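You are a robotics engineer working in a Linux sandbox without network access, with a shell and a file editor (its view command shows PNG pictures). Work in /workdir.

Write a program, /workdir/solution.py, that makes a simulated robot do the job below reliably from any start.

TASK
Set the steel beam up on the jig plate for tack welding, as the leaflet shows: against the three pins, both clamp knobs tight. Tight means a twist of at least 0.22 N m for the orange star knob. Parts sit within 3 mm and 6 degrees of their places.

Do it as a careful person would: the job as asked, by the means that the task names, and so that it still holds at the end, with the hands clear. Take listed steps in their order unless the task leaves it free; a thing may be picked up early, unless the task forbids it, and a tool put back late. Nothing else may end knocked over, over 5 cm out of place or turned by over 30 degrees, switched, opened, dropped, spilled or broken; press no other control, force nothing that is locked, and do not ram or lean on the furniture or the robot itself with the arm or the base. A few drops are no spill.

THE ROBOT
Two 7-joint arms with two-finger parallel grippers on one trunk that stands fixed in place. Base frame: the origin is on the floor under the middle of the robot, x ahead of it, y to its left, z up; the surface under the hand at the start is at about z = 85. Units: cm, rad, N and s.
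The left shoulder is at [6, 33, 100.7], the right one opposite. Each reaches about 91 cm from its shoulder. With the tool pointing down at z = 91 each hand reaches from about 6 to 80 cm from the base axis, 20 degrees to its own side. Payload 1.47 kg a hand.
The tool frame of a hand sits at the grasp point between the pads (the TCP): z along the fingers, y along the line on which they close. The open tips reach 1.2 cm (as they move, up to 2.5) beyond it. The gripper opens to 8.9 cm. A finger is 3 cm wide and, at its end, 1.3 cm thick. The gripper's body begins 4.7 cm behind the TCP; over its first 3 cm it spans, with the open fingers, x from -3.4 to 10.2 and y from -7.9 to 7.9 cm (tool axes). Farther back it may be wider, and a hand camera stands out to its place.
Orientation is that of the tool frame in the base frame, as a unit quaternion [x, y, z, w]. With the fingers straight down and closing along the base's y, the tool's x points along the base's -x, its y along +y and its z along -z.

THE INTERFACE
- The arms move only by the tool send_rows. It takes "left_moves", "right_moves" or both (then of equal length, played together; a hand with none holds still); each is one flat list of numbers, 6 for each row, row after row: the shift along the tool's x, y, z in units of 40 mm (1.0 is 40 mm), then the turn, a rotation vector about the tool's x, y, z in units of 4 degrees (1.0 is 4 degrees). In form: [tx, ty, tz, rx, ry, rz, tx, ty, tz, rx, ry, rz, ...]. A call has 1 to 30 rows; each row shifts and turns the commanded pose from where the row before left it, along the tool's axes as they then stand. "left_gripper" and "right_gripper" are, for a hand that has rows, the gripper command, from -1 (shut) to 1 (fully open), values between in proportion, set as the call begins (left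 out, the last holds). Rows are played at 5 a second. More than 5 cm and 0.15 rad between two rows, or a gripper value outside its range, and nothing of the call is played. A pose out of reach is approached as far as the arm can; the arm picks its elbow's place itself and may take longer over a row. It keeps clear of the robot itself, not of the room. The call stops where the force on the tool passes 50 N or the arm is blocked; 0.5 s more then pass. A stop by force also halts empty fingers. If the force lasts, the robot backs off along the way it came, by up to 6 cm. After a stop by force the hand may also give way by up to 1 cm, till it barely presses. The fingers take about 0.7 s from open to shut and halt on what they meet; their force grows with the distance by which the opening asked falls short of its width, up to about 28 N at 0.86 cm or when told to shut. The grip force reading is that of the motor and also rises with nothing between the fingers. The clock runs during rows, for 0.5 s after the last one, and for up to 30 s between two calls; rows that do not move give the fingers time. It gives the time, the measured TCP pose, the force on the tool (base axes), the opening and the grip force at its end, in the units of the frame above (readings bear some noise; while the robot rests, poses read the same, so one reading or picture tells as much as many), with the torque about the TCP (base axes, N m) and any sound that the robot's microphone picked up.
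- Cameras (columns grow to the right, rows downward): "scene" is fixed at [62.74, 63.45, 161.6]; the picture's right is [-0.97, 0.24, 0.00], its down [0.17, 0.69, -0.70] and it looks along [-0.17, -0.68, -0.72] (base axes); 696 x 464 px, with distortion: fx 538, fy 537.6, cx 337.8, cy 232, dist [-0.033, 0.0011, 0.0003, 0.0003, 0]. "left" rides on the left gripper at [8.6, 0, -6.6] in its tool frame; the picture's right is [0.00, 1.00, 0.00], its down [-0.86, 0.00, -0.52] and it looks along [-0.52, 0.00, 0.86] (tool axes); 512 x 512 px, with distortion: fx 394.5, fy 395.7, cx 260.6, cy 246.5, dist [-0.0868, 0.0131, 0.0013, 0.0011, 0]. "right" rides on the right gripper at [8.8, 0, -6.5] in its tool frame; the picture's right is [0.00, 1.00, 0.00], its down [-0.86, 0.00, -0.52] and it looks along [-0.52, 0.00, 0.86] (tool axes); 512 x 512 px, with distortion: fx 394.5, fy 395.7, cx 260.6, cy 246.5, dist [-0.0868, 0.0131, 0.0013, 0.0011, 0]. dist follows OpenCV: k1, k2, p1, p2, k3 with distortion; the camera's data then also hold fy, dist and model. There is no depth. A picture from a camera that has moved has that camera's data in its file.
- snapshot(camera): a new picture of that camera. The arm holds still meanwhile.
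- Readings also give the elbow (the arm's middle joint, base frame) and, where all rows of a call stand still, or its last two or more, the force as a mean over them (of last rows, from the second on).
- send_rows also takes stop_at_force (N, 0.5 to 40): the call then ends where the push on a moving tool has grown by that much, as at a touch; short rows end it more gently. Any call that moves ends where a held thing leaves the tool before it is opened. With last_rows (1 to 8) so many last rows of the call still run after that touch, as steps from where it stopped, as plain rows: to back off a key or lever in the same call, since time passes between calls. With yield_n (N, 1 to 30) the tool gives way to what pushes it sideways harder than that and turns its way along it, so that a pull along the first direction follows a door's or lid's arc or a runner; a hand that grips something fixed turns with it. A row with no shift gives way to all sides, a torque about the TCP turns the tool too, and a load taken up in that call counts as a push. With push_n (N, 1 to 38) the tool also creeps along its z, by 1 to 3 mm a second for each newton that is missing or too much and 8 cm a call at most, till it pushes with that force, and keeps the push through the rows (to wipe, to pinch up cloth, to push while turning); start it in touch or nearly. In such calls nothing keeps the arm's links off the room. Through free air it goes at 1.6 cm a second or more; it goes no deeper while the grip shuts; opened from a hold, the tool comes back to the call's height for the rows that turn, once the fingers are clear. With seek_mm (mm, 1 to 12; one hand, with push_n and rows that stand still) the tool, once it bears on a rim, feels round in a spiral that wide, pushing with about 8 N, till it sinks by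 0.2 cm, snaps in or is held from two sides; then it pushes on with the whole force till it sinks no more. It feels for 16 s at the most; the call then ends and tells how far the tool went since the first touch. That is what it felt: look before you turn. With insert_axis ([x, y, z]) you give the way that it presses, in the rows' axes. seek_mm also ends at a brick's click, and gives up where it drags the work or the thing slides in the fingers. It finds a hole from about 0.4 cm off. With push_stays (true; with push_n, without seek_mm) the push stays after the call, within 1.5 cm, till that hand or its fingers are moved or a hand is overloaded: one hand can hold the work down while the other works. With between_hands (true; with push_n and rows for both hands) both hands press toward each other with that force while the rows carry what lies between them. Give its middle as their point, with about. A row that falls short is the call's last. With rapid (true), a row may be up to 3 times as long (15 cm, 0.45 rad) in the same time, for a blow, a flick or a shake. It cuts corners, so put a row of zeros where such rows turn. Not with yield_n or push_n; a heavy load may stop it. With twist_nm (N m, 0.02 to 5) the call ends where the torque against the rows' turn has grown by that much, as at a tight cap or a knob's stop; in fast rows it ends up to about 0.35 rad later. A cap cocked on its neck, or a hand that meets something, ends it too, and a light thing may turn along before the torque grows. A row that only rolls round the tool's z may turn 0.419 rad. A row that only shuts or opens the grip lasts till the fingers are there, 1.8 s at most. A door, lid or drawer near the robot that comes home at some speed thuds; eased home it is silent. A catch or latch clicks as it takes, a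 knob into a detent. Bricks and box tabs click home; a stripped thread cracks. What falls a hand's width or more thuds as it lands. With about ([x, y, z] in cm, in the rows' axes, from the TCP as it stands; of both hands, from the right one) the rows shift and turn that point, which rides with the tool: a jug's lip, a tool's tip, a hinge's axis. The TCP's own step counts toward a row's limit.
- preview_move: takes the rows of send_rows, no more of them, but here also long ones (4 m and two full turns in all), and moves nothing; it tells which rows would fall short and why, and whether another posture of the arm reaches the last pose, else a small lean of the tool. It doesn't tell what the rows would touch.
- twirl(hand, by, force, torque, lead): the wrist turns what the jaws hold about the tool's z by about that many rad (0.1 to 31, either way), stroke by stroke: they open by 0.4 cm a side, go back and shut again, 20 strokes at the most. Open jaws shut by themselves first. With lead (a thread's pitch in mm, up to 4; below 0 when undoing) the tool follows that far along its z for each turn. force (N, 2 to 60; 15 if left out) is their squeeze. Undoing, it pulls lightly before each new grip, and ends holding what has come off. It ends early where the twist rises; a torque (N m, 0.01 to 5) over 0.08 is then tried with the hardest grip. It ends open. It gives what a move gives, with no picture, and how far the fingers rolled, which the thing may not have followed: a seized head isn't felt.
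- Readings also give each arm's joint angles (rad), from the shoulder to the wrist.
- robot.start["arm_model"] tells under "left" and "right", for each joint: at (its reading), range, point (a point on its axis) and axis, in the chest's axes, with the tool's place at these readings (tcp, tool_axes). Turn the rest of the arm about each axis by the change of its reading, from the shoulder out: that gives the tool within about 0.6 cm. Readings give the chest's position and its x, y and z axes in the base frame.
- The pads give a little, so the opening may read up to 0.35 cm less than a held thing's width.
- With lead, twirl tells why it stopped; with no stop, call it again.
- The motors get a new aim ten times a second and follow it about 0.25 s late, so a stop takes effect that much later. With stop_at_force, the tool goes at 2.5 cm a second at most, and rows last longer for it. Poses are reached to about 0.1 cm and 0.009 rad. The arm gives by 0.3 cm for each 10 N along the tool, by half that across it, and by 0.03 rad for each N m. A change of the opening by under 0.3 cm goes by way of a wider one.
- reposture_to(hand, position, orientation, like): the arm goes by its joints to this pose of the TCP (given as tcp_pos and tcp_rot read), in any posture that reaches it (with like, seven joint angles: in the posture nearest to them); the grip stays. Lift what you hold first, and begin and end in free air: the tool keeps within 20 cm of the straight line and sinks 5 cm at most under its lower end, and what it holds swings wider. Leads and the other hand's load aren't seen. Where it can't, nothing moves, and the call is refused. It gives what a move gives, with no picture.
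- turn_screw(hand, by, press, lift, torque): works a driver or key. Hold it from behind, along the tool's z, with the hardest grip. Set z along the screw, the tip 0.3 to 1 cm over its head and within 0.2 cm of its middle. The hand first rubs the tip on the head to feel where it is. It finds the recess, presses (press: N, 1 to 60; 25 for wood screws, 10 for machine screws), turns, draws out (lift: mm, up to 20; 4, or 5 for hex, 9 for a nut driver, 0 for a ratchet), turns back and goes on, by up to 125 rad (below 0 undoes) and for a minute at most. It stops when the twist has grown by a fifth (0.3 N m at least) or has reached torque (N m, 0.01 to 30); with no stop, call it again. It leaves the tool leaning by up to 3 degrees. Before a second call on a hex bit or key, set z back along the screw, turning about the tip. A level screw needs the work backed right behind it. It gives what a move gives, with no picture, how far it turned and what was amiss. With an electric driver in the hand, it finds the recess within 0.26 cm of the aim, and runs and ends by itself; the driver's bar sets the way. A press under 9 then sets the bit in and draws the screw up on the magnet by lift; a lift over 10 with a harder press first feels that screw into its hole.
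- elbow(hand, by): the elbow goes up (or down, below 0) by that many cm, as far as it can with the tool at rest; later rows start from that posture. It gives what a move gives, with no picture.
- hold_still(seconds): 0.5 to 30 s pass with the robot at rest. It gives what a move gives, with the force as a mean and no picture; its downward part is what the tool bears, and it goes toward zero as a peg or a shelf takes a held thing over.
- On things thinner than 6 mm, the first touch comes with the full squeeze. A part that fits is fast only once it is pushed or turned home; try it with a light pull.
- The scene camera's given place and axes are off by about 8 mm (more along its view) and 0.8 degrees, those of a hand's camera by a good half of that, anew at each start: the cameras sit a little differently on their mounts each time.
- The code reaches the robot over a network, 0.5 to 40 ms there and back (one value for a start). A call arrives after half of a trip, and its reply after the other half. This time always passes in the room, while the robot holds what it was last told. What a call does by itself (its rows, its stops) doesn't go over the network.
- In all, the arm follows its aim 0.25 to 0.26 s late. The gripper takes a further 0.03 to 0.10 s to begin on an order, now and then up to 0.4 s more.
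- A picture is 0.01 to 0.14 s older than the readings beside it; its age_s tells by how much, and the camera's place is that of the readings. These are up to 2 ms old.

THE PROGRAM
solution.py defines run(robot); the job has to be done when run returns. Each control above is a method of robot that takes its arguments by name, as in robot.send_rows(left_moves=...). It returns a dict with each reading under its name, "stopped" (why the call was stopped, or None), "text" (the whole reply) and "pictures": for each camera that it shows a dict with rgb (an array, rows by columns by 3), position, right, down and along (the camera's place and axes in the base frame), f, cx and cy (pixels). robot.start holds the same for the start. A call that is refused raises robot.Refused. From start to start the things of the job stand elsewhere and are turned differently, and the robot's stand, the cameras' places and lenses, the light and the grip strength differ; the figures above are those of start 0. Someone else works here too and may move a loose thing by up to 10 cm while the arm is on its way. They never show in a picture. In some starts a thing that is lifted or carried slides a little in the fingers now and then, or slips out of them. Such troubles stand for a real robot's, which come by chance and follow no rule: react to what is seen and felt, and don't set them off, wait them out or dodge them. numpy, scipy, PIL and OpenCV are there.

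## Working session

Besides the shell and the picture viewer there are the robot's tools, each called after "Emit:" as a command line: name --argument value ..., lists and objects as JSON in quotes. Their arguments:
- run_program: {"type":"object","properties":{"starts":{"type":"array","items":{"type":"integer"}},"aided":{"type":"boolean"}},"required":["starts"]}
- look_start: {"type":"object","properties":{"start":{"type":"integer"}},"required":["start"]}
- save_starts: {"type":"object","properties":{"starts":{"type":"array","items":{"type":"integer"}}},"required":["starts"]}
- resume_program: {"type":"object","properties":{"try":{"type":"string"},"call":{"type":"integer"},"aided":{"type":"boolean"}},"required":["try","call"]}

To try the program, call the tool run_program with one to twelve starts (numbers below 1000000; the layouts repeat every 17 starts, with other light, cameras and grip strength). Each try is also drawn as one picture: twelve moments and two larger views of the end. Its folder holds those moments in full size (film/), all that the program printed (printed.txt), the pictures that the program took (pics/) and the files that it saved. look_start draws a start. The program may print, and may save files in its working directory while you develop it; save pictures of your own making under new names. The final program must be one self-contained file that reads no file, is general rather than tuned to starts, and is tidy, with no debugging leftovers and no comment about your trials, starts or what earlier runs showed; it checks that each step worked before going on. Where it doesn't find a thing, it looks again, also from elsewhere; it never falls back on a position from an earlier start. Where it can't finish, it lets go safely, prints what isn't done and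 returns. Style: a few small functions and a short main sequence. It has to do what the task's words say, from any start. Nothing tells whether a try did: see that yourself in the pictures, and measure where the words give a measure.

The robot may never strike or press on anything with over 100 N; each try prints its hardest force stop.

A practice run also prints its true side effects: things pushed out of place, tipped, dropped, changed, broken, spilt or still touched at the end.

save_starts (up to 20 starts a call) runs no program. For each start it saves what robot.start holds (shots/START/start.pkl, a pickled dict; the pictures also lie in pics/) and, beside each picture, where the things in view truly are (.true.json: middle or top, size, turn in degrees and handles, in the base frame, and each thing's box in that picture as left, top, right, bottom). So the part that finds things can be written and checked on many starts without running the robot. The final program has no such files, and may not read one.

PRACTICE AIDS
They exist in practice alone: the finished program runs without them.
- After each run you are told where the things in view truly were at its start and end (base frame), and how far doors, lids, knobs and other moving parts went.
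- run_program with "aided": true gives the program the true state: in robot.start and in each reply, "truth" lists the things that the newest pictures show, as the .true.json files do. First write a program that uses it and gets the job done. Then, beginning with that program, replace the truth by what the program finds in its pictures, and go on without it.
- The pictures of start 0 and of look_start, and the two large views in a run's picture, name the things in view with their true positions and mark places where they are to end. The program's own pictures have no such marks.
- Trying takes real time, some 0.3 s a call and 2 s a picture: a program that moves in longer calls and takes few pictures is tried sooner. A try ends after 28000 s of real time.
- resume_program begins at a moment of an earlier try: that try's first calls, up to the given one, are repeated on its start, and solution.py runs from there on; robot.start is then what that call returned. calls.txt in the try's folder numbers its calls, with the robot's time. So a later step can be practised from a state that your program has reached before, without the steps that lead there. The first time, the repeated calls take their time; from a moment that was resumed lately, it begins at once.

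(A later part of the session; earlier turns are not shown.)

Emit:
run_program --starts '[78,79,80,70,73,76,77,72,71,84,74,75]'

```text
start 78: the program ran to its end; ended at 1141 s after 298 calls; force stops 0; side effects: none; picture: runs/023_start78/film.png
truly, at the start (base frame, cm): jig plate middle [74.2, 17.7, 87.8], turned -135.0 degrees; black locating pin middle [52.3, 12.0, 87.8], turned -135.0 degrees; black locating pin middle [48.4, 8.1, 87.8], turned -135.0 degrees; black locating pin middle [44.4, 4.1, 87.8], turned -135.0 degrees; wide flange middle [62.9, -8.5, 88.2], turned -135.0 degrees; notched web middle [58.1, -3.7, 88.2], turned -135.0 degrees; blued gusset middle [53.0, -17.7, 87.6], turned -45.0 degrees; blued gusset middle [49.5, -21.2, 87.6], turned -45.0 degrees; narrow flange middle [54.7, -0.2, 88.2], turned -135.0 degrees; silver heel post middle [56.2, 8.1, 87.7], turned -135.0 degrees; gold clamp strap middle [44.9, -9.6, 88.2], turned -135.0 degrees; silver heel post middle [52.3, 4.2, 87.7], turned -135.0 degrees; gold clamp strap middle [41.4, -13.1, 88.2], turned -135.0 degrees; orange star knob middle [39.5, -1.3, 88.3], turned -135.0 degrees; orange star knob middle [32.8, -5.9, 88.3], turned -126.0 degrees; jig parts board middle [51.3, -5.3, 86.7], turned -135.0 degrees
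truly, at the end (base frame, cm): jig plate middle [72.7, 19.4, 87.8], turned -129.0 degrees; black locating pin middle [81.7, 18.5, 87.7], turned -70.0 degrees; black locating pin middle [75.3, 10.8, 87.7], turned -118.0 degrees; black locating pin middle [81.0, 25.6, 87.7], turned -97.0 degrees; wide flange middle [75.4, 17.3, 87.2], turned -129.0 degrees; notched web middle [75.5, 17.3, 89.7], turned -129.0 degrees; blued gusset middle [80.1, 23.0, 89.7], turned -39.0 degrees; blued gusset middle [70.8, 11.5, 89.7], turned -39.0 degrees; narrow flange middle [75.5, 17.3, 92.2], turned -129.0 degrees; silver heel post middle [70.0, 28.0, 87.6], turned -114.0 degrees; gold clamp strap middle [73.2, 25.5, 88.7], turned -130.0 degrees; silver heel post middle [63.7, 20.3, 87.6], turned -114.0 degrees; gold clamp strap middle [66.9, 17.8, 88.7], turned -129.0 degrees; orange star knob middle [73.9, 24.9, 91.2], turned 79.0 degrees; orange star knob middle [67.6, 17.1, 91.2], turned 76.0 degrees
truly, parts that move: teaching monitor turns from -8 (shut) to 3 (open) degrees: 0 at the start, 0 to 0 on the way, 0 at the end
Trying again: the web slipped from the fingers.
The beam is set up against the pins and both knobs are tight.
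end t 1140.50 calls 298 real 2629.69 cpu 157.14

start 79: the program ran to its end; ended at 1107 s after 282 calls; force stops 0; side effects: none; picture: runs/023_start79/film.png
truly, at the start (base frame, cm): jig plate middle [63.6, 14.2, 87.8], turned -46.0 degrees; black locating pin middle [45.3, 5.0, 87.8], turned -135.0 degrees; black locating pin middle [41.3, 1.0, 87.8], turned -135.0 degrees; black locating pin middle [37.3, -3.0, 87.8], turned -135.0 degrees; wide flange middle [55.9, -15.5, 88.2], turned -135.0 degrees; notched web middle [51.1, -10.7, 88.2], turned -135.0 degrees; blued gusset middle [46.0, -24.7, 87.6], turned -45.0 degrees; blued gusset middle [42.4, -28.3, 87.6], turned -45.0 degrees; narrow flange middle [47.6, -7.3, 88.2], turned -135.0 degrees; silver heel post middle [70.9, -2.7, 87.1], turned -51.0 degrees; gold clamp strap middle [37.9, -16.6, 88.2], turned -135.0 degrees; silver heel post middle [45.2, -2.9, 87.7], turned -135.0 degrees; gold clamp strap middle [34.3, -20.2, 88.2], turned -135.0 degrees; orange star knob middle [39.5, -7.3, 88.3], turned -151.0 degrees; orange star knob middle [29.4, -10.5, 88.3], turned 174.0 degrees; jig parts board middle [44.2, -12.4, 86.7], turned -135.0 degrees
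truly, at the end (base frame, cm): jig plate middle [63.6, 14.2, 87.8], turned -46.0 degrees; black locating pin middle [65.5, 23.0, 87.7], turned -104.0 degrees; black locating pin middle [72.4, 15.8, 87.7], turned -106.0 degrees; black locating pin middle [58.4, 23.2, 87.7], turned -91.0 degrees; wide flange middle [66.0, 16.7, 87.2], turned -46.0 degrees; notched web middle [66.0, 16.7, 89.7], turned -46.0 degrees; blued gusset middle [60.9, 22.0, 89.7], turned 44.0 degrees; blued gusset middle [71.2, 11.4, 89.7], turned 43.0 degrees; narrow flange middle [66.0, 16.7, 92.2], turned 134.0 degrees; silver heel post middle [61.6, 5.4, 87.6], turned -45.0 degrees; gold clamp strap middle [57.7, 15.4, 88.7], turned -46.0 degrees; silver heel post middle [54.7, 12.6, 87.6], turned -121.0 degrees; gold clamp strap middle [64.6, 8.2, 88.7], turned -46.0 degrees; orange star knob middle [58.3, 16.1, 91.2], turned 12.0 degrees; orange star knob middle [65.2, 8.9, 91.2], turned 10.0 degrees
truly, parts that move: teaching monitor turns from -8 (shut) to 3 (open) degrees: 0 at the start, 0 to 0 on the way, 0 at the end
The beam is set up against the pins and both knobs are tight.
end t 1107.50 calls 282 real 2645.12 cpu 198.09

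start 80: the program ran to its end; ended at 1172 s after 291 calls; force stops 0; side effects: none; picture: runs/023_start80/film.png
truly, at the start (base frame, cm): jig plate middle [66.7, 26.4, 87.8], turned -137.0 degrees; black locating pin middle [48.8, 15.6, 87.8], turned -135.0 degrees; black locating pin middle [44.8, 11.6, 87.8], turned -135.0 degrees; black locating pin middle [40.9, 7.6, 87.8], turned -135.0 degrees; wide flange middle [59.4, -4.9, 88.2], turned -135.0 degrees; notched web middle [54.6, -0.1, 88.2], turned -135.0 degrees; blued gusset middle [49.5, -14.1, 87.6], turned -45.0 degrees; blued gusset middle [46.0, -17.7, 87.6], turned -45.0 degrees; narrow flange middle [51.1, 3.3, 88.2], turned -135.0 degrees; silver heel post middle [52.7, 11.7, 87.7], turned -135.0 degrees; gold clamp strap middle [41.4, -6.0, 88.2], turned -135.0 degrees; silver heel post middle [80.0, 14.5, 87.1], turned 130.0 degrees; gold clamp strap middle [37.9, -9.6, 88.2], turned -135.0 degrees; orange star knob middle [35.9, 2.3, 88.3], turned -135.0 degrees; orange star knob middle [30.3, -3.7, 88.3], turned -136.0 degrees; jig parts board middle [47.7, -1.8, 86.7], turned -135.0 degrees
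truly, at the end (base frame, cm): jig plate middle [66.7, 26.4, 87.8], turned -137.0 degrees; black locating pin middle [75.5, 24.3, 87.7], turned -95.0 degrees; black locating pin middle [68.2, 17.5, 87.7], turned -126.0 degrees; black locating pin middle [75.7, 31.4, 87.7], turned -107.0 degrees; wide flange middle [69.1, 23.9, 87.2], turned -137.0 degrees; notched web middle [69.1, 23.9, 89.7], turned -137.0 degrees; blued gusset middle [74.5, 29.0, 89.7], turned -47.0 degrees; blued gusset middle [63.8, 18.8, 89.7], turned -47.0 degrees; narrow flange middle [69.2, 23.9, 92.2], turned -137.0 degrees; silver heel post middle [57.9, 28.5, 87.6], turned -121.0 degrees; gold clamp strap middle [68.0, 32.3, 88.7], turned -137.0 degrees; silver heel post middle [65.2, 35.3, 87.6], turned 150.0 degrees; gold clamp strap middle [60.7, 25.5, 88.7], turned -136.0 degrees; orange star knob middle [68.6, 31.6, 91.2], turned 87.0 degrees; orange star knob middle [61.3, 24.8, 91.2], turned 88.0 degrees
truly, parts that move: teaching monitor turns from -8 (shut) to 3 (open) degrees: 0 at the start, 0 to 0 on the way, 0 at the end
The beam is set up against the pins and both knobs are tight.
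end t 1172.30 calls 291 real 2906.10 cpu 178.18

start 70: the program did not end by itself; ended at 72 s after 29 calls; force stops 0; side effects: none; picture: runs/023_start70/film.png
truly, at the start (base frame, cm): jig plate middle [77.8, 21.2, 87.8], turned -135.0 degrees; black locating pin middle [55.9, 15.6, 87.8], turned -135.0 degrees; black locating pin middle [51.9, 11.6, 87.8], turned -135.0 degrees; black locating pin middle [47.9, 7.6, 87.8], turned -135.0 degrees; wide flange middle [66.5, -4.9, 88.2], turned -135.0 degrees; notched web middle [61.7, -0.1, 88.2], turned -135.0 degrees; blued gusset middle [56.6, -14.1, 87.6], turned -45.0 degrees; blued gusset middle [53.0, -17.7, 87.6], turned -45.0 degrees; narrow flange middle [58.2, 3.3, 88.2], turned -135.0 degrees; silver heel post middle [59.7, 11.7, 87.7], turned -135.0 degrees; gold clamp strap middle [48.5, -6.0, 88.2], turned -135.0 degrees; silver heel post middle [55.8, 7.7, 87.7], turned -135.0 degrees; gold clamp strap middle [44.9, -9.6, 88.2], turned -135.0 degrees; orange star knob middle [44.5, 4.1, 88.3], turned -135.0 degrees; orange star knob middle [38.2, -2.5, 88.3], turned -135.0 degrees; jig parts board middle [54.8, -1.8, 86.7], turned -135.0 degrees
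truly, at the end (base frame, cm): jig plate middle [77.8, 21.2, 87.8], turned -135.0 degrees; black locating pin middle [55.9, 15.6, 87.8], turned -135.0 degrees; black locating pin middle [51.9, 11.6, 87.8], turned -135.0 degrees; black locating pin middle [47.9, 7.6, 87.8], turned -135.0 degrees; wide flange middle [66.5, -4.9, 88.2], turned -135.0 degrees; notched web middle [61.7, -0.1, 88.2], turned -135.0 degrees; blued gusset middle [56.6, -14.1, 87.6], turned -45.0 degrees; blued gusset middle [53.0, -17.7, 87.6], turned -45.0 degrees; narrow flange middle [58.2, 3.3, 88.2], turned -135.0 degrees; silver heel post middle [59.7, 11.7, 87.7], turned -135.0 degrees; gold clamp strap middle [48.5, -6.0, 88.2], turned -135.0 degrees; silver heel post middle [55.8, 7.7, 87.7], turned -135.0 degrees; gold clamp strap middle [44.9, -9.6, 88.2], turned -135.0 degrees; orange star knob middle [44.5, 4.1, 88.3], turned -135.0 degrees; orange star knob middle [38.2, -2.5, 88.3], turned -135.0 degrees; jig parts board middle [54.8, -1.8, 86.7], turned -135.0 degrees
truly, parts that move: teaching monitor turns from -8 (shut) to 3 (open) degrees: 0 at the start, 0 to 0 on the way, 0 at the end

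start 73: the program ran to its end; ended at 1789 s after 555 calls; force stops 0; side effects: none; picture: runs/023_start73/film.png
truly, at the start (base frame, cm): jig plate middle [78.0, 17.1, 87.8], turned 133.0 degrees; black locating pin middle [62.9, 8.5, 87.8], turned -135.0 degrees; black locating pin middle [59.0, 4.5, 87.8], turned -135.0 degrees; black locating pin middle [55.0, 0.6, 87.8], turned -135.0 degrees; wide flange middle [73.5, -12.0, 88.2], turned -135.0 degrees; notched web middle [68.7, -7.2, 88.2], turned -135.0 degrees; blued gusset middle [63.6, -21.2, 87.6], turned -45.0 degrees; blued gusset middle [60.1, -24.7, 87.6], turned -45.0 degrees; narrow flange middle [65.3, -3.7, 88.2], turned -135.0 degrees; silver heel post middle [66.8, 4.6, 87.7], turned -135.0 degrees; gold clamp strap middle [55.5, -13.1, 88.2], turned -135.0 degrees; silver heel post middle [62.9, 0.6, 87.7], turned -135.0 degrees; gold clamp strap middle [52.0, -16.6, 88.2], turned -135.0 degrees; orange star knob middle [50.1, -4.8, 88.3], turned -135.0 degrees; orange star knob middle [45.3, -9.6, 88.3], turned -135.0 degrees; jig parts board middle [61.9, -8.8, 86.7], turned -135.0 degrees
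truly, at the end (base frame, cm): jig plate middle [75.7, 16.4, 87.8], turned 137.0 degrees; black locating pin middle [74.2, 7.5, 87.7], turned 167.0 degrees; black locating pin middle [66.9, 14.3, 87.7], turned -122.0 degrees; black locating pin middle [81.3, 7.7, 87.7], turned -122.0 degrees; wide flange middle [73.4, 13.8, 87.2], turned 137.0 degrees; notched web middle [73.4, 13.7, 89.7], turned 137.0 degrees; blued gusset middle [78.8, 8.7, 89.7], turned 47.0 degrees; blued gusset middle [67.9, 18.8, 89.7], turned 48.0 degrees; narrow flange middle [73.4, 13.8, 92.2], turned 137.0 degrees; silver heel post middle [84.5, 18.5, 87.6], turned -132.0 degrees; gold clamp strap middle [81.7, 15.5, 88.7], turned 137.0 degrees; silver heel post middle [77.1, 25.3, 87.6], turned -117.0 degrees; gold clamp strap middle [74.4, 22.3, 88.7], turned 137.0 degrees; orange star knob middle [81.0, 14.8, 91.2], turned 74.0 degrees; orange star knob middle [73.7, 21.6, 91.2], turned 73.0 degrees
truly, parts that move: teaching monitor turns from -8 (shut) to 3 (open) degrees: 0 at the start, 0 to 0 on the way, 0 at the end
The beam is set up against the pins and both knobs are tight.
end t 1788.70 calls 555 real 3809.27 cpu 162.26

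start 76: the program ran to its end; ended at 1624 s after 407 calls; force stops 0; side effects: none; picture: runs/023_start76/film.png
truly, at the start (base frame, cm): jig plate middle [77.8, 14.2, 87.8], turned -135.0 degrees; black locating pin middle [55.9, 8.5, 87.8], turned -135.0 degrees; black locating pin middle [51.9, 4.5, 87.8], turned -135.0 degrees; black locating pin middle [47.9, 0.6, 87.8], turned -135.0 degrees; wide flange middle [66.5, -12.0, 88.2], turned -135.0 degrees; notched web middle [61.7, -7.2, 88.2], turned -135.0 degrees; blued gusset middle [56.6, -21.2, 87.6], turned -45.0 degrees; blued gusset middle [53.0, -24.7, 87.6], turned -45.0 degrees; narrow flange middle [58.2, -3.7, 88.2], turned -135.0 degrees; silver heel post middle [59.7, 4.6, 87.7], turned -135.0 degrees; gold clamp strap middle [48.5, -13.1, 88.2], turned -135.0 degrees; silver heel post middle [55.8, 0.6, 87.7], turned -135.0 degrees; gold clamp strap middle [44.9, -16.6, 88.2], turned -135.0 degrees; orange star knob middle [43.0, -4.8, 88.3], turned -135.0 degrees; orange star knob middle [37.3, -8.4, 88.3], turned -129.0 degrees; jig parts board middle [54.8, -8.8, 86.7], turned -135.0 degrees
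truly, at the end (base frame, cm): jig plate middle [71.5, 18.6, 87.8], turned -136.0 degrees; black locating pin middle [80.3, 16.6, 87.7], turned -60.0 degrees; black locating pin middle [73.1, 9.7, 87.7], turned -125.0 degrees; black locating pin middle [80.4, 23.7, 87.7], turned -104.0 degrees; wide flange middle [73.9, 16.1, 87.2], turned -136.0 degrees; notched web middle [73.9, 16.1, 89.7], turned -136.0 degrees; blued gusset middle [79.2, 21.2, 89.7], turned -46.0 degrees; blued gusset middle [68.7, 10.9, 89.7], turned -46.0 degrees; narrow flange middle [73.9, 16.1, 92.2], turned -135.0 degrees; silver heel post middle [69.8, 27.4, 87.6], turned -106.0 degrees; gold clamp strap middle [72.7, 24.4, 88.7], turned -136.0 degrees; silver heel post middle [62.6, 20.5, 87.6], turned -121.0 degrees; gold clamp strap middle [65.4, 17.5, 88.7], turned -136.0 degrees; orange star knob middle [73.3, 23.8, 91.2], turned 88.0 degrees; orange star knob middle [66.1, 16.9, 91.2], turned 74.0 degrees
truly, parts that move: teaching monitor turns from -8 (shut) to 3 (open) degrees: 0 at the start, 0 to 0 on the way, 0 at the end
Trying again: the wide flange slipped from the fingers.
Trying again: the wide flange slipped from the fingers.
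The beam is set up against the pins and both knobs are tight.
end t 1623.60 calls 407 real 3501.22 cpu 259.85

start 77: the program ran to its end; ended at 1277 s after 332 calls; force stops 0; side effects: none; picture: runs/023_start77/film.png
truly, at the start (base frame, cm): jig plate middle [74.8, 19.4, 87.8], turned 74.0 degrees; black locating pin middle [52.3, 12.0, 87.8], turned -135.0 degrees; black locating pin middle [48.4, 8.1, 87.8], turned -135.0 degrees; black locating pin middle [44.4, 4.1, 87.8], turned -135.0 degrees; wide flange middle [62.9, -8.5, 88.2], turned -135.0 degrees; notched web middle [58.1, -3.7, 88.2], turned -135.0 degrees; blued gusset middle [53.0, -17.7, 87.6], turned -45.0 degrees; blued gusset middle [49.5, -21.2, 87.6], turned -45.0 degrees; narrow flange middle [54.7, -0.2, 88.2], turned -135.0 degrees; silver heel post middle [56.2, 8.1, 87.7], turned -135.0 degrees; gold clamp strap middle [44.9, -9.6, 88.2], turned -135.0 degrees; silver heel post middle [52.3, 4.2, 87.7], turned -135.0 degrees; gold clamp strap middle [41.4, -13.1, 88.2], turned -135.0 degrees; orange star knob middle [40.9, 0.6, 88.3], turned 26.0 degrees; orange star knob middle [34.6, -6.1, 88.3], turned -135.0 degrees; jig parts board middle [51.3, -5.3, 86.7], turned -135.0 degrees
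truly, at the end (base frame, cm): jig plate middle [69.0, 22.3, 87.8], turned 60.0 degrees; black locating pin middle [59.9, 21.7, 87.7], turned -131.0 degrees; black locating pin middle [64.9, 30.4, 87.7], turned -108.0 degrees; black locating pin middle [61.8, 14.9, 87.7], turned -121.0 degrees; wide flange middle [65.9, 24.0, 87.2], turned -120.0 degrees; notched web middle [65.9, 24.0, 89.7], turned -120.0 degrees; blued gusset middle [62.2, 17.6, 89.7], turned -30.0 degrees; blued gusset middle [69.6, 30.4, 89.7], turned -30.0 degrees; narrow flange middle [65.9, 24.0, 92.2], turned -120.0 degrees; silver heel post middle [73.0, 14.3, 87.6], turned -120.0 degrees; gold clamp strap middle [69.6, 16.3, 88.7], turned 60.0 degrees; silver heel post middle [78.0, 23.0, 87.6], turned -89.0 degrees; gold clamp strap middle [74.4, 25.0, 88.7], turned 60.0 degrees; orange star knob middle [68.7, 16.8, 91.2], turned -169.0 degrees; orange star knob middle [73.6, 25.5, 91.2], turned 148.0 degrees
truly, parts that move: teaching monitor turns from -8 (shut) to 3 (open) degrees: 0 at the start, 0 to 0 on the way, 0 at the end
Trying again: the star knob is not where it was.
The beam is set up against the pins and both knobs are tight.
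end t 1276.80 calls 332 real 2957.81 cpu 191.90

start 72: the program ran to its end; ended at 2763 s after 693 calls; force stops 0; side effects: none; picture: runs/023_start72/film.png
truly, at the start (base frame, cm): jig plate middle [74.2, 3.5, 87.8], turned -135.0 degrees; black locating pin middle [52.3, -2.1, 87.8], turned -135.0 degrees; black locating pin middle [48.4, -6.1, 87.8], turned -135.0 degrees; black locating pin middle [44.4, -10.0, 87.8], turned -135.0 degrees; wide flange middle [62.9, -22.6, 88.2], turned -135.0 degrees; notched web middle [58.1, -17.8, 88.2], turned -135.0 degrees; blued gusset middle [53.0, -31.8, 87.6], turned -45.0 degrees; blued gusset middle [49.5, -35.3, 87.6], turned -45.0 degrees; narrow flange middle [54.7, -14.3, 88.2], turned -135.0 degrees; silver heel post middle [56.2, -6.0, 87.7], turned -135.0 degrees; gold clamp strap middle [44.9, -23.7, 88.2], turned -135.0 degrees; silver heel post middle [52.3, -10.0, 87.7], turned -135.0 degrees; gold clamp strap middle [41.4, -27.2, 88.2], turned -135.0 degrees; orange star knob middle [39.5, -15.4, 88.3], turned -135.0 degrees; orange star knob middle [34.7, -20.2, 88.3], turned -135.0 degrees; jig parts board middle [51.3, -19.4, 86.7], turned -135.0 degrees
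truly, at the end (base frame, cm): jig plate middle [69.8, 7.7, 87.8], turned -139.0 degrees; black locating pin middle [78.5, 5.3, 87.7], turned -105.0 degrees; black locating pin middle [71.0, -1.3, 87.7], turned -148.0 degrees; black locating pin middle [79.0, 12.4, 87.7], turned -139.0 degrees; wide flange middle [72.1, 5.1, 87.2], turned -139.0 degrees; notched web middle [72.2, 5.1, 89.7], turned -139.0 degrees; blued gusset middle [77.7, 10.0, 89.7], turned -49.0 degrees; blued gusset middle [66.6, 0.2, 89.7], turned -50.0 degrees; narrow flange middle [53.9, -13.7, 88.2], turned -133.0 degrees; silver heel post middle [68.6, 16.6, 87.6], turned -110.0 degrees; gold clamp strap middle [71.4, 13.5, 88.7], turned -139.0 degrees; silver heel post middle [61.1, 10.0, 87.6], turned -109.0 degrees; gold clamp strap middle [63.8, 6.9, 88.7], turned -139.0 degrees; orange star knob middle [71.9, 12.8, 91.2], turned 69.0 degrees; orange star knob middle [64.4, 6.3, 91.5], turned -135.0 degrees; jig parts board middle [50.7, -18.8, 86.7], turned -133.0 degrees
truly, parts that move: teaching monitor turns from -8 (shut) to 3 (open) degrees: 0 at the start, 0 to 0 on the way, 0 at the end
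Trying again: the locating pin slipped from the fingers.
Trying again: the wide flange slipped from the fingers.
Trying again: the wide flange slipped from the fingers.
Trying again: the wide flange slipped from the fingers.
Trying again: the wide flange slipped from the fingers.
Trying again: the wide flange does not sit in its place.
Trying again: the web is not where it was.
end t 2763.20 calls 693 real 5116.58 cpu 758.34

start 71: the program ran to its end; ended at 1293 s after 328 calls; force stops 0; side effects: none; picture: runs/023_start71/film.png
truly, at the start (base frame, cm): jig plate middle [73.7, 21.3, 87.8], turned -113.0 degrees; black locating pin middle [48.8, 15.6, 87.8], turned -135.0 degrees; black locating pin middle [44.8, 11.6, 87.8], turned -135.0 degrees; black locating pin middle [40.9, 7.6, 87.8], turned -135.0 degrees; wide flange middle [59.4, -4.9, 88.2], turned -135.0 degrees; notched web middle [54.6, -0.1, 88.2], turned -135.0 degrees; blued gusset middle [49.5, -14.1, 87.6], turned -45.0 degrees; blued gusset middle [46.0, -17.7, 87.6], turned -45.0 degrees; narrow flange middle [51.1, 3.3, 88.2], turned -135.0 degrees; silver heel post middle [52.7, 11.7, 87.7], turned -135.0 degrees; gold clamp strap middle [41.4, -6.0, 88.2], turned -135.0 degrees; silver heel post middle [48.7, 7.7, 87.7], turned -135.0 degrees; gold clamp strap middle [37.9, -9.6, 88.2], turned -135.0 degrees; orange star knob middle [35.9, 2.3, 88.3], turned -135.0 degrees; orange star knob middle [31.1, -2.5, 88.3], turned -135.0 degrees; jig parts board middle [47.7, -1.8, 86.7], turned -135.0 degrees
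truly, at the end (base frame, cm): jig plate middle [72.5, 23.4, 87.8], turned -120.0 degrees; black locating pin middle [81.5, 24.0, 87.7], turned -64.0 degrees; black locating pin middle [76.5, 15.3, 87.7], turned -109.0 degrees; black locating pin middle [79.7, 30.8, 87.7], turned -104.0 degrees; wide flange middle [75.6, 21.7, 87.2], turned -120.0 degrees; notched web middle [75.6, 21.8, 89.7], turned -120.0 degrees; blued gusset middle [79.2, 28.2, 89.7], turned -30.0 degrees; blued gusset middle [71.9, 15.3, 89.7], turned -30.0 degrees; narrow flange middle [75.6, 21.8, 92.2], turned -119.0 degrees; silver heel post middle [68.5, 31.5, 87.6], turned -106.0 degrees; gold clamp strap middle [72.0, 29.5, 88.7], turned -120.0 degrees; silver heel post middle [63.5, 22.9, 87.6], turned -120.0 degrees; gold clamp strap middle [67.1, 20.9, 88.7], turned -120.0 degrees; orange star knob middle [72.8, 29.0, 91.2], turned 87.0 degrees; orange star knob middle [67.8, 20.3, 91.2], turned 72.0 degrees
truly, parts that move: teaching monitor turns from -8 (shut) to 3 (open) degrees: 0 at the start, 0 to 0 on the way, 0 at the end
Trying again: the wide flange slipped from the fingers.
The beam is set up against the pins and both knobs are tight.
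end t 1293.00 calls 328 real 2894.90 cpu 166.72

start 84: the program ran to its end; ended at 1092 s after 278 calls; force stops 0; side effects: none; picture: runs/023_start84/film.png
truly, at the start (base frame, cm): jig plate middle [70.7, 21.2, 87.8], turned -135.0 degrees; black locating pin middle [48.8, 15.6, 87.8], turned -135.0 degrees; black locating pin middle [44.8, 11.6, 87.8], turned -135.0 degrees; black locating pin middle [40.9, 7.6, 87.8], turned -135.0 degrees; wide flange middle [59.4, -4.9, 88.2], turned -135.0 degrees; notched web middle [54.6, -0.1, 88.2], turned -135.0 degrees; blued gusset middle [49.5, -14.1, 87.6], turned -45.0 degrees; blued gusset middle [46.0, -17.7, 87.6], turned -45.0 degrees; narrow flange middle [51.1, 3.3, 88.2], turned -135.0 degrees; silver heel post middle [52.7, 11.7, 87.7], turned -135.0 degrees; gold clamp strap middle [41.4, -6.0, 88.2], turned -135.0 degrees; silver heel post middle [48.7, 7.7, 87.7], turned -135.0 degrees; gold clamp strap middle [37.9, -9.6, 88.2], turned -135.0 degrees; orange star knob middle [35.9, 2.3, 88.3], turned -135.0 degrees; orange star knob middle [31.1, -2.5, 88.3], turned -135.0 degrees; jig parts board middle [47.7, -1.8, 86.7], turned -135.0 degrees
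truly, at the end (base frame, cm): jig plate middle [70.7, 21.2, 87.8], turned -135.0 degrees; black locating pin middle [79.6, 19.4, 87.7], turned -60.0 degrees; black locating pin middle [72.5, 12.4, 87.7], turned -122.0 degrees; black locating pin middle [79.6, 26.5, 87.7], turned -102.0 degrees; wide flange middle [73.2, 18.8, 87.2], turned -135.0 degrees; notched web middle [73.3, 18.8, 89.7], turned -135.0 degrees; blued gusset middle [78.5, 24.1, 89.7], turned -45.0 degrees; blued gusset middle [68.1, 13.6, 89.7], turned -45.0 degrees; narrow flange middle [73.3, 18.9, 92.2], turned -134.0 degrees; silver heel post middle [69.0, 30.1, 87.6], turned -121.0 degrees; gold clamp strap middle [71.9, 27.2, 88.7], turned -135.0 degrees; silver heel post middle [61.9, 23.0, 87.6], turned -120.0 degrees; gold clamp strap middle [64.7, 20.0, 88.7], turned -135.0 degrees; orange star knob middle [72.5, 26.5, 91.2], turned 87.0 degrees; orange star knob middle [65.4, 19.5, 91.2], turned 73.0 degrees
truly, parts that move: teaching monitor turns from -8 (shut) to 3 (open) degrees: 0 at the start, 0 to 0 on the way, 0 at the end
The beam is set up against the pins and both knobs are tight.
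end t 1091.90 calls 278 real 2472.94 cpu 107.87

start 74: the simulator could not run this start; take another

start 75: the simulator could not run this start; take another
```

```bash
cd /workdir/dev; ls ../runs/023_start70; tail -5 ../runs/023_start70/calls.txt | cut -c1-300; cat ../runs/023_start70/printed.txt | tail -5 | cut -c1-300; ls -la --time-style=full-iso ../runs/023_start70/pics | tail -5; for s in 71 76 72; do echo == $s; ./lg 023_start$s | grep -v '^verify\|^relocate\|^jig\|^pull' | sed -n '/=== step 3/,/=== step 5/p' | cut -c1-170 | head -90; done
```

```text
calls.txt
film
film.png
pics
printed.txt
solution.py
25 62.7 s snapshot
26 67.6 s send_rows
27 67.6 s snapshot
28 71.8 s send_rows
29 71.8 s snapshot
-rw-r--r-- 1 agent agent 357468 1970-01-01 00:00:00.000000000 +0000 032_left.png
-rw-r--r-- 1 agent agent    276 1970-01-01 00:00:00.000000000 +0000 034_left.json
-rw-r--r-- 1 agent agent 339716 1970-01-01 00:00:00.000000000 +0000 034_left.png
-rw-r--r-- 1 agent agent    274 1970-01-01 00:00:00.000000000 +0000 037_left.json
-rw-r--r-- 1 agent agent 337796 1970-01-01 00:00:00.000000000 +0000 037_left.png
== 71
=== step 3 wide flange call 89 t 284.10 cpu 62.20
plan wide flange left 1.12 width 5.60 final [ 59.41  -4.92  90.1   -0.    -0.   260.5 ] NoneType
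take wide flange [-0.04 -0.05  0.  ] 0.52
gripped [ 0.07 -0.01 -0.09] 5.57 [-1.1  0.7  0.6] False
PRINT Trying again: the wide flange slipped from the fingers.
candidates wide flange ((0.84 [63.72  2.12 87.85]) (0.84 [63.72  2.12 87.85]))
examine wide flange [63.69  2.13 87.84] tilt 15.83 (0.85) True
=== step 3 wide flange call 123 t 435.80 cpu 103.31
plan wide flange left 13.83 width 5.60  [ 65.82   4.78  88.85 -11.68  10.68 256.96] ndarray
take wide flange [-0.02 -0.05  0.  ] 0.86
gripped [-0.04 -0.06 -0.03] 5.59 [-0.6  0.2 -0.4] False
lay down [-7.88 10.26  1.5 ] [ 62.66  -1.34  90.13   0.     0.   256.3 ]
load [ 0.07  0.03 -0.  ] [ 0.03 -1.34 -0.31] px 3.14 0.52 0.76 34.09
lower [ 0.08 -0.05  0.06] [-0.2  0.4 -1.4] True
examine wide flange [60.75 -3.44 88.2 ] tilt 0.00 (0.79 0.78 0.78 0.78) True
plan wide flange left 1.37 width 5.60 final [60.57 -3.62 90.27  4.97 -4.93 79.11] NoneType
take wide flange [-0.01  0.01  0.  ] 0.69
gripped [ 0.02 -0.06 -0.01] 5.61 [-0.1 -0.2  0.4] False
load [ 0.01 -0.01  0.04] [ 0.01  0.29 -0.17] px 1.45 0.59 0.76 39.64
lined up [ 0.03 -0.05  0.5 ] [-0.13  0.3   0.35] False
lower [ 0.07  0.04 -0.01] [ 0.  -0.4 -1.8] True
slide [0.27 3.48 0.05] [-0.9  0.8 -3.1] True
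slide [-0.2   3.48  0.07] [-3.2 -2.7 -5. ] False
confirm wide flange [-0.05  0.01 -0.09] [0.42 0.73 0.19] 0.83
=== step 4 web call 156 t 537.40 cpu 120.67
plan web left 1.43 width 0.60 final [54.41 -0.32 90.57  9.92 -9.87 79.69] NoneType
take web [ 0.01 -0.06  0.  ] 0.80
gripped [-0.06 -0.05 -0.05] 0.61 [-0.8  1.1 -0.1] False
load [-0.06  0.01  0.1 ] [-0.19 -0.52 -0.06] px 1.39 0.51 0.73 17.88
lined up [-0.01 -0.06  0.59] [ 0.09 -0.42  0.22] False
lower [-0.03 -0.02 -0.05] [-0.2  0.6 -1.2] True
slide [0.01 3.53 0.65] [-1.5  0.7 -3.4] True
slide [-0.11  3.57  0.7 ] [-4.6 -1.4 -3.8] False
confirm web [ 0.05  0.   -0.02] [-0.1  -0.03 -0.11] 0.77
=== step 5 gusset call 173 t 584.60 cpu 125.34
== 76
=== step 3 wide flange call 112 t 382.20 cpu 107.82
plan wide flange right 13.74 width 5.60  [ 68.66  -9.89  90.09   0.     0.   204.85] Handover
gripped [-0.01  0.02  0.  ] 5.60 [-0.9 -0.5 -0.9] False
handover [ 55.59  -6.73 107.86  94.53  -3.25 189.76] [ 52.28  -2.6  105.31 -85.36   2.93 175.97]
load [-0.18 -0.04 -0.46] [0.02 0.98 0.17] px 2.08 0.46 0.74 23.62
gripped [ 0.   -0.02 -0.05] 5.51 [-0.5  0.4  0.7] False
PRINT Trying again: the wide flange slipped from the fingers.
candidates wide flange ((0.96 [73.26 15.71 87.11]) (0.96 [73.26 15.71 87.11]))
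examine wide flange [73.25 15.71 87.07] tilt 1.37 (0.97 0.89 0.89 0.89) True
=== step 3 wide flange call 155 t 574.80 cpu 157.46
rough ((0.20 left 5.70 [73.25 15.71 89.09 -0.    0.   60.  ]))
take wide flange [-0.01  0.08  0.  ] 0.76
gripped [0.05 0.08 0.06] 5.62 [-0.4  0.2  3.9] False
lay down [ -8.18 -12.52   0.26] [51.72  5.77 89.51  0.11  0.04 76.49]
lower [-0.01 -0.1  -0.28] [-0.1 -0.6 -3.1] True
examine wide flange [51.78  5.7  87.29] tilt 0.00 (0.94 0.91 0.91 0.91) True
plan wide flange left 2.11 width 5.60 final [ 51.78   5.7   89.19   0.     0.   256.4 ] NoneType
take wide flange [0.03 0.02 0.  ] 0.76
gripped [ 0.    0.1  -0.01] 5.59 [-1.5  2.1  1.3] False
load [-0.08  0.07  0.08] [-0.05 -0.32  0.1 ] px 2.42 0.52 0.84 33.92
PRINT Trying again: the wide flange slipped from the fingers.
lay down [ -6.4  -11.29   2.03] [ 51.37   3.69  91.23  -0.38  -0.28 257.24]
candidates wide flange ((0.97 [73.7  15.9  87.07]) (0.97 [73.7  15.9  87.09]))
examine wide flange [73.72 15.9  87.19] tilt 180.00 (0.96 0.91 0.91 0.91) True
=== step 3 wide flange call 207 t 787.10 cpu 211.98
plan wide flange left 2.02 width 5.60 final [ 73.54  15.72  89.26   4.91  -4.99 238.92] NoneType
take wide flange [-0.06  0.    0.  ] 0.55
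gripped [ 0.01 -0.05 -0.01] 5.58 [-0.5  0.7  1.5] False
load [-0.01  0.01  0.24] [-0.02 -0.42  0.12] px 4.66 0.57 0.84 23.08
lined up [-0.03  0.05  0.02] [-0.16 -0.08  0.1 ] False
lower [-0.04 -0.04 -0.22] [ 0.   0.8 -0.3] False
slide [ 0.15  3.5  -0.19] [ 0.1  1.8 -3.7] True
slide [-0.    3.51 -0.2 ] [-0.9  1.4 -1.8] True
confirm wide flange [ 0.05  0.04 -0.2 ] [-0.08 -0.95 -0.13] 0.93
=== step 4 web call 226 t 832.60 cpu 214.40
plan web left 1.46 width 0.60 final [ 61.53  -7.37  90.56   9.92  -9.88 261.14] NoneType
take web [-0.02  0.04  0.  ] 0.82
gripped [-0.03 -0.02  0.07] 0.61 [-0.4  1.4  0.5] False
load [-0.04  0.04 -0.04] [-0.32 -0.13  0.03] px 2.07 0.43 0.79 19.45
lined up [-0.02 -0.02  0.66] [-0.01  0.12 -0.05] False
lower [ 0.03  0.09 -0.1 ] [-0.6  0.7 -2.2] True
slide [-0.1   3.56  0.5 ] [-8.1  6.1 -2.4] False
slide [-0.14  3.54  0.53] [-16.2   2.5  -1.1] False
confirm web [-0.08 -0.11 -0.09] [-0.68 -0.16  0.29] 0.92
=== step 5 gusset call 243 t 877.90 cpu 219.33
== 72
=== step 3 wide flange call 161 t 582.90 cpu 131.45
plan wide flange right 12.24 width 5.60 final [ 62.88 -22.64  90.1   -0.    -0.   214.68] ndarray
gripped [-0.04  0.07 -0.02] 5.60 [-0.7  0.4  1.6] False
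lay down [ -5.97 -12.05   0.  ] [ 46.88  -6.69  89.22  -0.    -0.   192.21]
PRINT Trying again: the wide flange slipped from the fingers.
candidates wide flange ((0.82 [ 56.02 -15.76  88.52]) (0.72 [ 56.02 -15.76  88.44]))
examine wide flange [ 56.06 -15.79  88.48] tilt 26.18 (0.84) True
=== step 3 wide flange call 192 t 736.10 cpu 180.12
rough ((0.15 left 3.50 [ 56.17 -13.2   91.53  -0.     0.    60.3 ]))
take wide flange [-0.02 -0.01  0.  ] 0.93
gripped [-0.01  0.03  0.02] 2.86 [-5.7  5.6  6.6] False
PRINT Trying again: the wide flange slipped from the fingers.
candidates wide flange ((0.84 [ 56.1  -15.77  88.52]) (0.81 [ 56.1  -15.76  88.52]))
examine wide flange [ 56.13 -15.78  88.45] tilt 25.11 (0.85) True
=== step 3 wide flange call 222 t 862.40 cpu 219.64
rough ((0.01 left 5.50 [ 57.79 -14.12  90.73   0.     0.   270.  ]))
take wide flange [-0.01 -0.02  0.  ] 0.86
gripped [-0.05  0.06 -0.02] 5.50 [-1.2  0.4  5.8] False
PRINT Trying again: the wide flange slipped from the fingers.
lay down [ -5.99 -12.4    1.32] [ 48.37  -4.81  90.88  -1.61  -1.19 268.33]
candidates wide flange ((0.73 [46.64 -6.   89.78]) (0.47 [46.36 -4.24 89.35]))
examine wide flange [46.7  -5.71 88.79] tilt 90.73 (0.70) True
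candidates web ((0.49 [47.01 -6.36 89.66]) (0.44 [47.24 -6.7  89.97]))
examine web [46.37 -6.46 88.86] tilt 4.48 (0.48 0.42) True
examine web [46.43 -6.26 88.62] tilt 0.00 (0.51 0.45) True
examine web [46.83 -5.93 89.58] tilt 4.66 (0.51 0.44) True
examine web [47.86 -6.1  91.  ] tilt 163.62 (0.35) True
candidates web ((0.71 [47.11 -6.44 89.72]) (0.52 [ 69.83 -22.03  88.37]))
examine web [47.05 -6.42 89.72] tilt 0.00 (0.57 0.62) True
=== step 3 wide flange call 294 t 1182.60 cpu 352.52
rough ((0.13 left 1.70 [ 52.08   0.68  89.57  -0.     0.   120.15]))
take wide flange [0.   0.48 0.  ] 0.87
gripped [-0.04  0.07 -0.04] 1.53 [0.5 3.3 2.6] False
lay down [-2.18  8.04  3.89] [ 57.21 -14.29  91.64  -0.26  -1.59 174.95]
PRINT Trying again: the wide flange slipped from the fingers.
candidates heel post ((0.37 [ 63.93 -28.86  86.41]) (0.33 [ 46.99 -14.42  87.94]))
candidates wide flange ((0.82 [ 49.52 -12.13  89.29]) (0.82 [ 49.52 -12.13  89.29]))
examine wide flange [ 49.5  -12.13  89.28] tilt 16.32 (0.87) True
candidates web ((0.45 [ 71.44 -20.96  87.73]) (0.45 [ 71.45 -22.1   88.48]))
examine web [ 71.14 -21.39  89.43] tilt 148.32 (0.34) False
examine web [ 71.88 -22.54  87.96] tilt 159.31 (0.57) True
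candidates heel post ((0.46 [50.97 -1.47 86.6 ]) (0.42 [ 47.25 -25.71  88.22]))
examine heel post [50.93 -1.48 86.59] tilt 53.89 (0.43) True
candidates heel post ((0.37 [ 44.04 -23.21  88.9 ]) (0.36 [50.75 -2.05 87.33]))
=== step 3 wide flange call 360 t 1460.50 cpu 479.25
plan wide flange right 16.99 width 5.60  [ 52.73 -11.69  91.92  10.9   10.22 175.3 ] Handover
gripped [-0.02  0.02  0.02] 5.60 [ 0.  -0.5  0.3] False
handover [ 51.78 -17.39 106.94  88.44   0.02 178.18] [ 49.06 -12.12 105.97 -91.25   1.5  208.38]
load [ 0.07  0.02 -0.13] [-0.01  0.98 -0.44] px 2.12 0.65 0.88 47.54
gripped [ 0.08 -0.02  0.01] 5.61 [-0.3  1.5  0.3] False
load [-0.02 -0.02  0.3 ] [ 0.01 -0.15  0.48] px 5.10 0.57 0.87 32.97
lined up [ 0.04 -0.02  0.35] [-0.07 -0.09  0.04] False
lower [ 0.08 -0.01 -0.08] [-0.1 -0.2  3.6] False
slide [ 0.35  3.22 -0.1 ] [ 1.  -0.4  2.1] True
slide [ 0.22  3.14 -0.09] [-2.5  2.3  4.3] True
confirm wide flange [-0.04 -0.    0.06] [ 0.95 -0.44 -0.25] 0.13
confirm wide flange [ 0.35 -0.34 -0.03] [-1.56  0.06  0.1 ] 0.74
PRINT Trying again: the wide flange does not sit in its place.
candidates wide flange ((0.97 [71.53  5.2  87.1 ]) (0.97 [71.53  5.2  87.1 ]))
examine wide flange [71.53  5.19 87.07] tilt 1.13 (0.96 0.85 0.85 0.85) True
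=== step 3 wide flange call 423 t 1696.50 cpu 528.10
rough ((1.20 left 6.20 [70.44  4.24 89.   -0.    0.   75.59]))
take wide flange [-0. -0.  0.] 0.77
gripped [-0.01  0.04 -0.  ] 5.62 [-0.4  0.9  2.3] False
examine wide flange [71.16  5.28 87.2 ] tilt 0.00 (0.37 0.65 0.65 0.65) True
plan wide flange left 2.54 width 5.60 final [ 70.8    4.86  89.41  10.66  -9.08 253.04] NoneType
take wide flange [-0.04  0.02  0.  ] 0.70
gripped [-0.02 -0.01 -0.02] 5.58 [-0.3 -0.8 -0.6] False
load [-0.12 -0.01  0.28] [-0.    0.26 -0.07] px 4.13 0.47 0.83 28.82
lined up [ 0.04 -0.02  0.52] [ 0.1  -0.1   0.23] False
lower [-0.03  0.01 -0.31] [-2.3 -1.   2.7] False
slide [ 0.28  3.54 -0.27] [-2.7  0.9 -2. ] True
slide [ 0.04  3.54 -0.3 ] [-2.5  1.7 -2. ] True
confirm wide flange [ 0.05  0.03 -0.19] [-0.67 -1.02 -0.13] 0.86
=== step 4 web call 454 t 1776.40 cpu 537.76
rough ((4.52 left 6.90 [ 71.73 -20.43  92.16 -22.56 -28.05 210.3 ]))
take web [0. 0. 0.] 0.22
PRINT Trying again: the web is not where it was.
candidates web ((0.41 [ 80.74 -14.1   88.17]) (0.39 [ 78.98 -14.16  87.41]))
candidates web ((0.49 [ 79.58 -13.    87.92]) (0.44 [ 81.1  -13.51  88.07]))
examine web [ 79.49 -12.51  87.35] tilt 48.61 (0.26) True
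examine web [ 81.08 -13.19  89.73] tilt 10.53 (0.44 0.25) False
candidates web ((0.42 [ 67.39 -24.58  88.03]) (0.36 [ 68.75 -23.62  87.79]))
examine web [ 67.64 -24.61  87.04] tilt 130.05 (0.29) True
candidates web ((0.78 [47.58 -7.53 87.27]) (0.78 [47.6  -7.53 87.29]))
examine web [47.62 -7.58 87.3 ] tilt 90.00 (0.80 0.77 0.77) True
=== step 4 web call 523 t 2097.80 cpu 719.20
plan web right 15.52 width 5.45  [48.56 -4.89 89.22  0.    0.   37.19] Handover
gripped [ 0.01 -0.02 -0.04] 5.48 [-0.5 -1.1  3.8] False
handover [ 46.2  -16.63 105.44  45.45 -23.06 186.32] [ 49.12 -12.55 108.44 -45.81 -12.18 210.28]
```

```bash
cd /workdir/dev; ls ../runs/023_start74/pics | wc -l; ls ../runs/023_start75/pics | wc -l; for r in ../runs/0{15,16,17,18,19,20,21,22,23}*; do [ -f $r/log.txt ] && ! grep -q FORCED $r/log.txt && echo "$(basename $r) steps $(grep -c '^=== step' $r/log.txt): $(grep '^PRINT Trying' $r/log.txt | sed 's/PRINT Trying again: the //; s/ from the fingers//' | tr '\n' ' ' | cut -c1-200)"; done
```

```text
30
30
015_start0 steps 0: 
015_start12 steps 0: 
015_start2 steps 5: PRINT Trying again: there is no way to get hold of the web. 
015_start7 steps 0: 
016_start0 steps 12: gusset slipped. 
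016_start12 steps 12: gusset does not go in. 
016_start4 steps 12: 
016_start7 steps 12: 
017_start5 steps 6: jig plate is not where it was. gusset does not sit in its place. PRINT Trying again: there is no way to get hold of the gusset. PRINT Trying again: there is no way to get hold of the gusset. 
017_start6 steps 14: web slipped. 
017_start8 steps 6: wide flange slipped. gusset slipped. gusset slipped. PRINT Trying again: there is no way to get hold of the gusset. 
017_start9 steps 14: star knob is not where it was. star knob is not where it was. 
018_start18 steps 4: wide flange slipped. PRINT Trying again: there is no way to get hold of the wide flange. PRINT Trying again: there is no way to get hold of the wide flange. PRINT Trying again: there is no way to get 
018_start19 steps 5: PRINT Trying again: there is no way to get hold of the web. PRINT Trying again: there is no way to get hold of the web. PRINT Trying again: there is no way to get hold of the web. PRINT Trying again: 
018_start20 steps 6: gusset does not sit in its place. 
018_start27 steps 14: 
018_start28 steps 13: locating pin slipped. locating pin is not where it was. locating pin is not where it was. fingers did not close on the locating pin. heel post does not go in. fingers did not close on the star knob. s
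018_start30 steps 14: 
018_start31 steps 14: 
018_start32 steps 14: 
019_start22 steps 12: fingers did not close on the wide flange. fingers did not close on the wide flange. fingers did not close on the wide flange. fingers did not close on the wide flange. fingers did not close on the wid
019_start23 steps 16: star knob does not get tight. star knob does not get tight. 
019_start25 steps 15: fingers did not close on the wide flange. fingers did not close on the wide flange. fingers did not close on the wide flange. wide flange slipped. wide flange does not lie as it should. wide flange sl
019_start26 steps 22: star knob slipped. star knob does not lie as it should. star knob cannot be set in as it is held. star knob does not get tight. fingers did not close on the star knob. star knob does not get tight. st
020_start38 steps 16: gusset slipped. narrow flange does not go in. 
020_start39 steps 0: 
020_start42 steps 14: 
020_start43 steps 14: 
021_start39 steps 14: 
022_start51 steps 14: 
022_start52 steps 15: wide flange slipped. 
022_start53 steps 14: 
022_start54 steps 14: 
022_start57 steps 16: star knob cannot be set in as it is held. star knob slipped. 
022_start58 steps 14: 
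022_start61 steps 17: locating pin does not sit in its place. locating pin does not come free. star knob is not where it was. star knob slipped. star knob is not where it was. PRINT Trying again: not to be seen: star knob.
022_start62 steps 0: 
022_start63 steps 9: gusset cannot be set in as it is held. 
022_start64 steps 14: 
022_start65 steps 16: star knob is not where it was. star knob does not lie as it should. 
022_start66 steps 15: clamp strap is not where it was. 
023_start71 steps 15: wide flange slipped. 
023_start72 steps 20: locating pin slipped. wide flange slipped. wide flange slipped. wide flange slipped. wide flange slipped. wide flange does not sit in its place. web is not where it was. 
023_start73 steps 14: 
023_start76 steps 16: wide flange slipped. wide flange slipped. 
023_start77 steps 15: star knob is not where it was. 
023_start78 steps 15: web slipped. 
023_start79 steps 14: 
023_start80 steps 14: 
023_start84 steps 14: 
```

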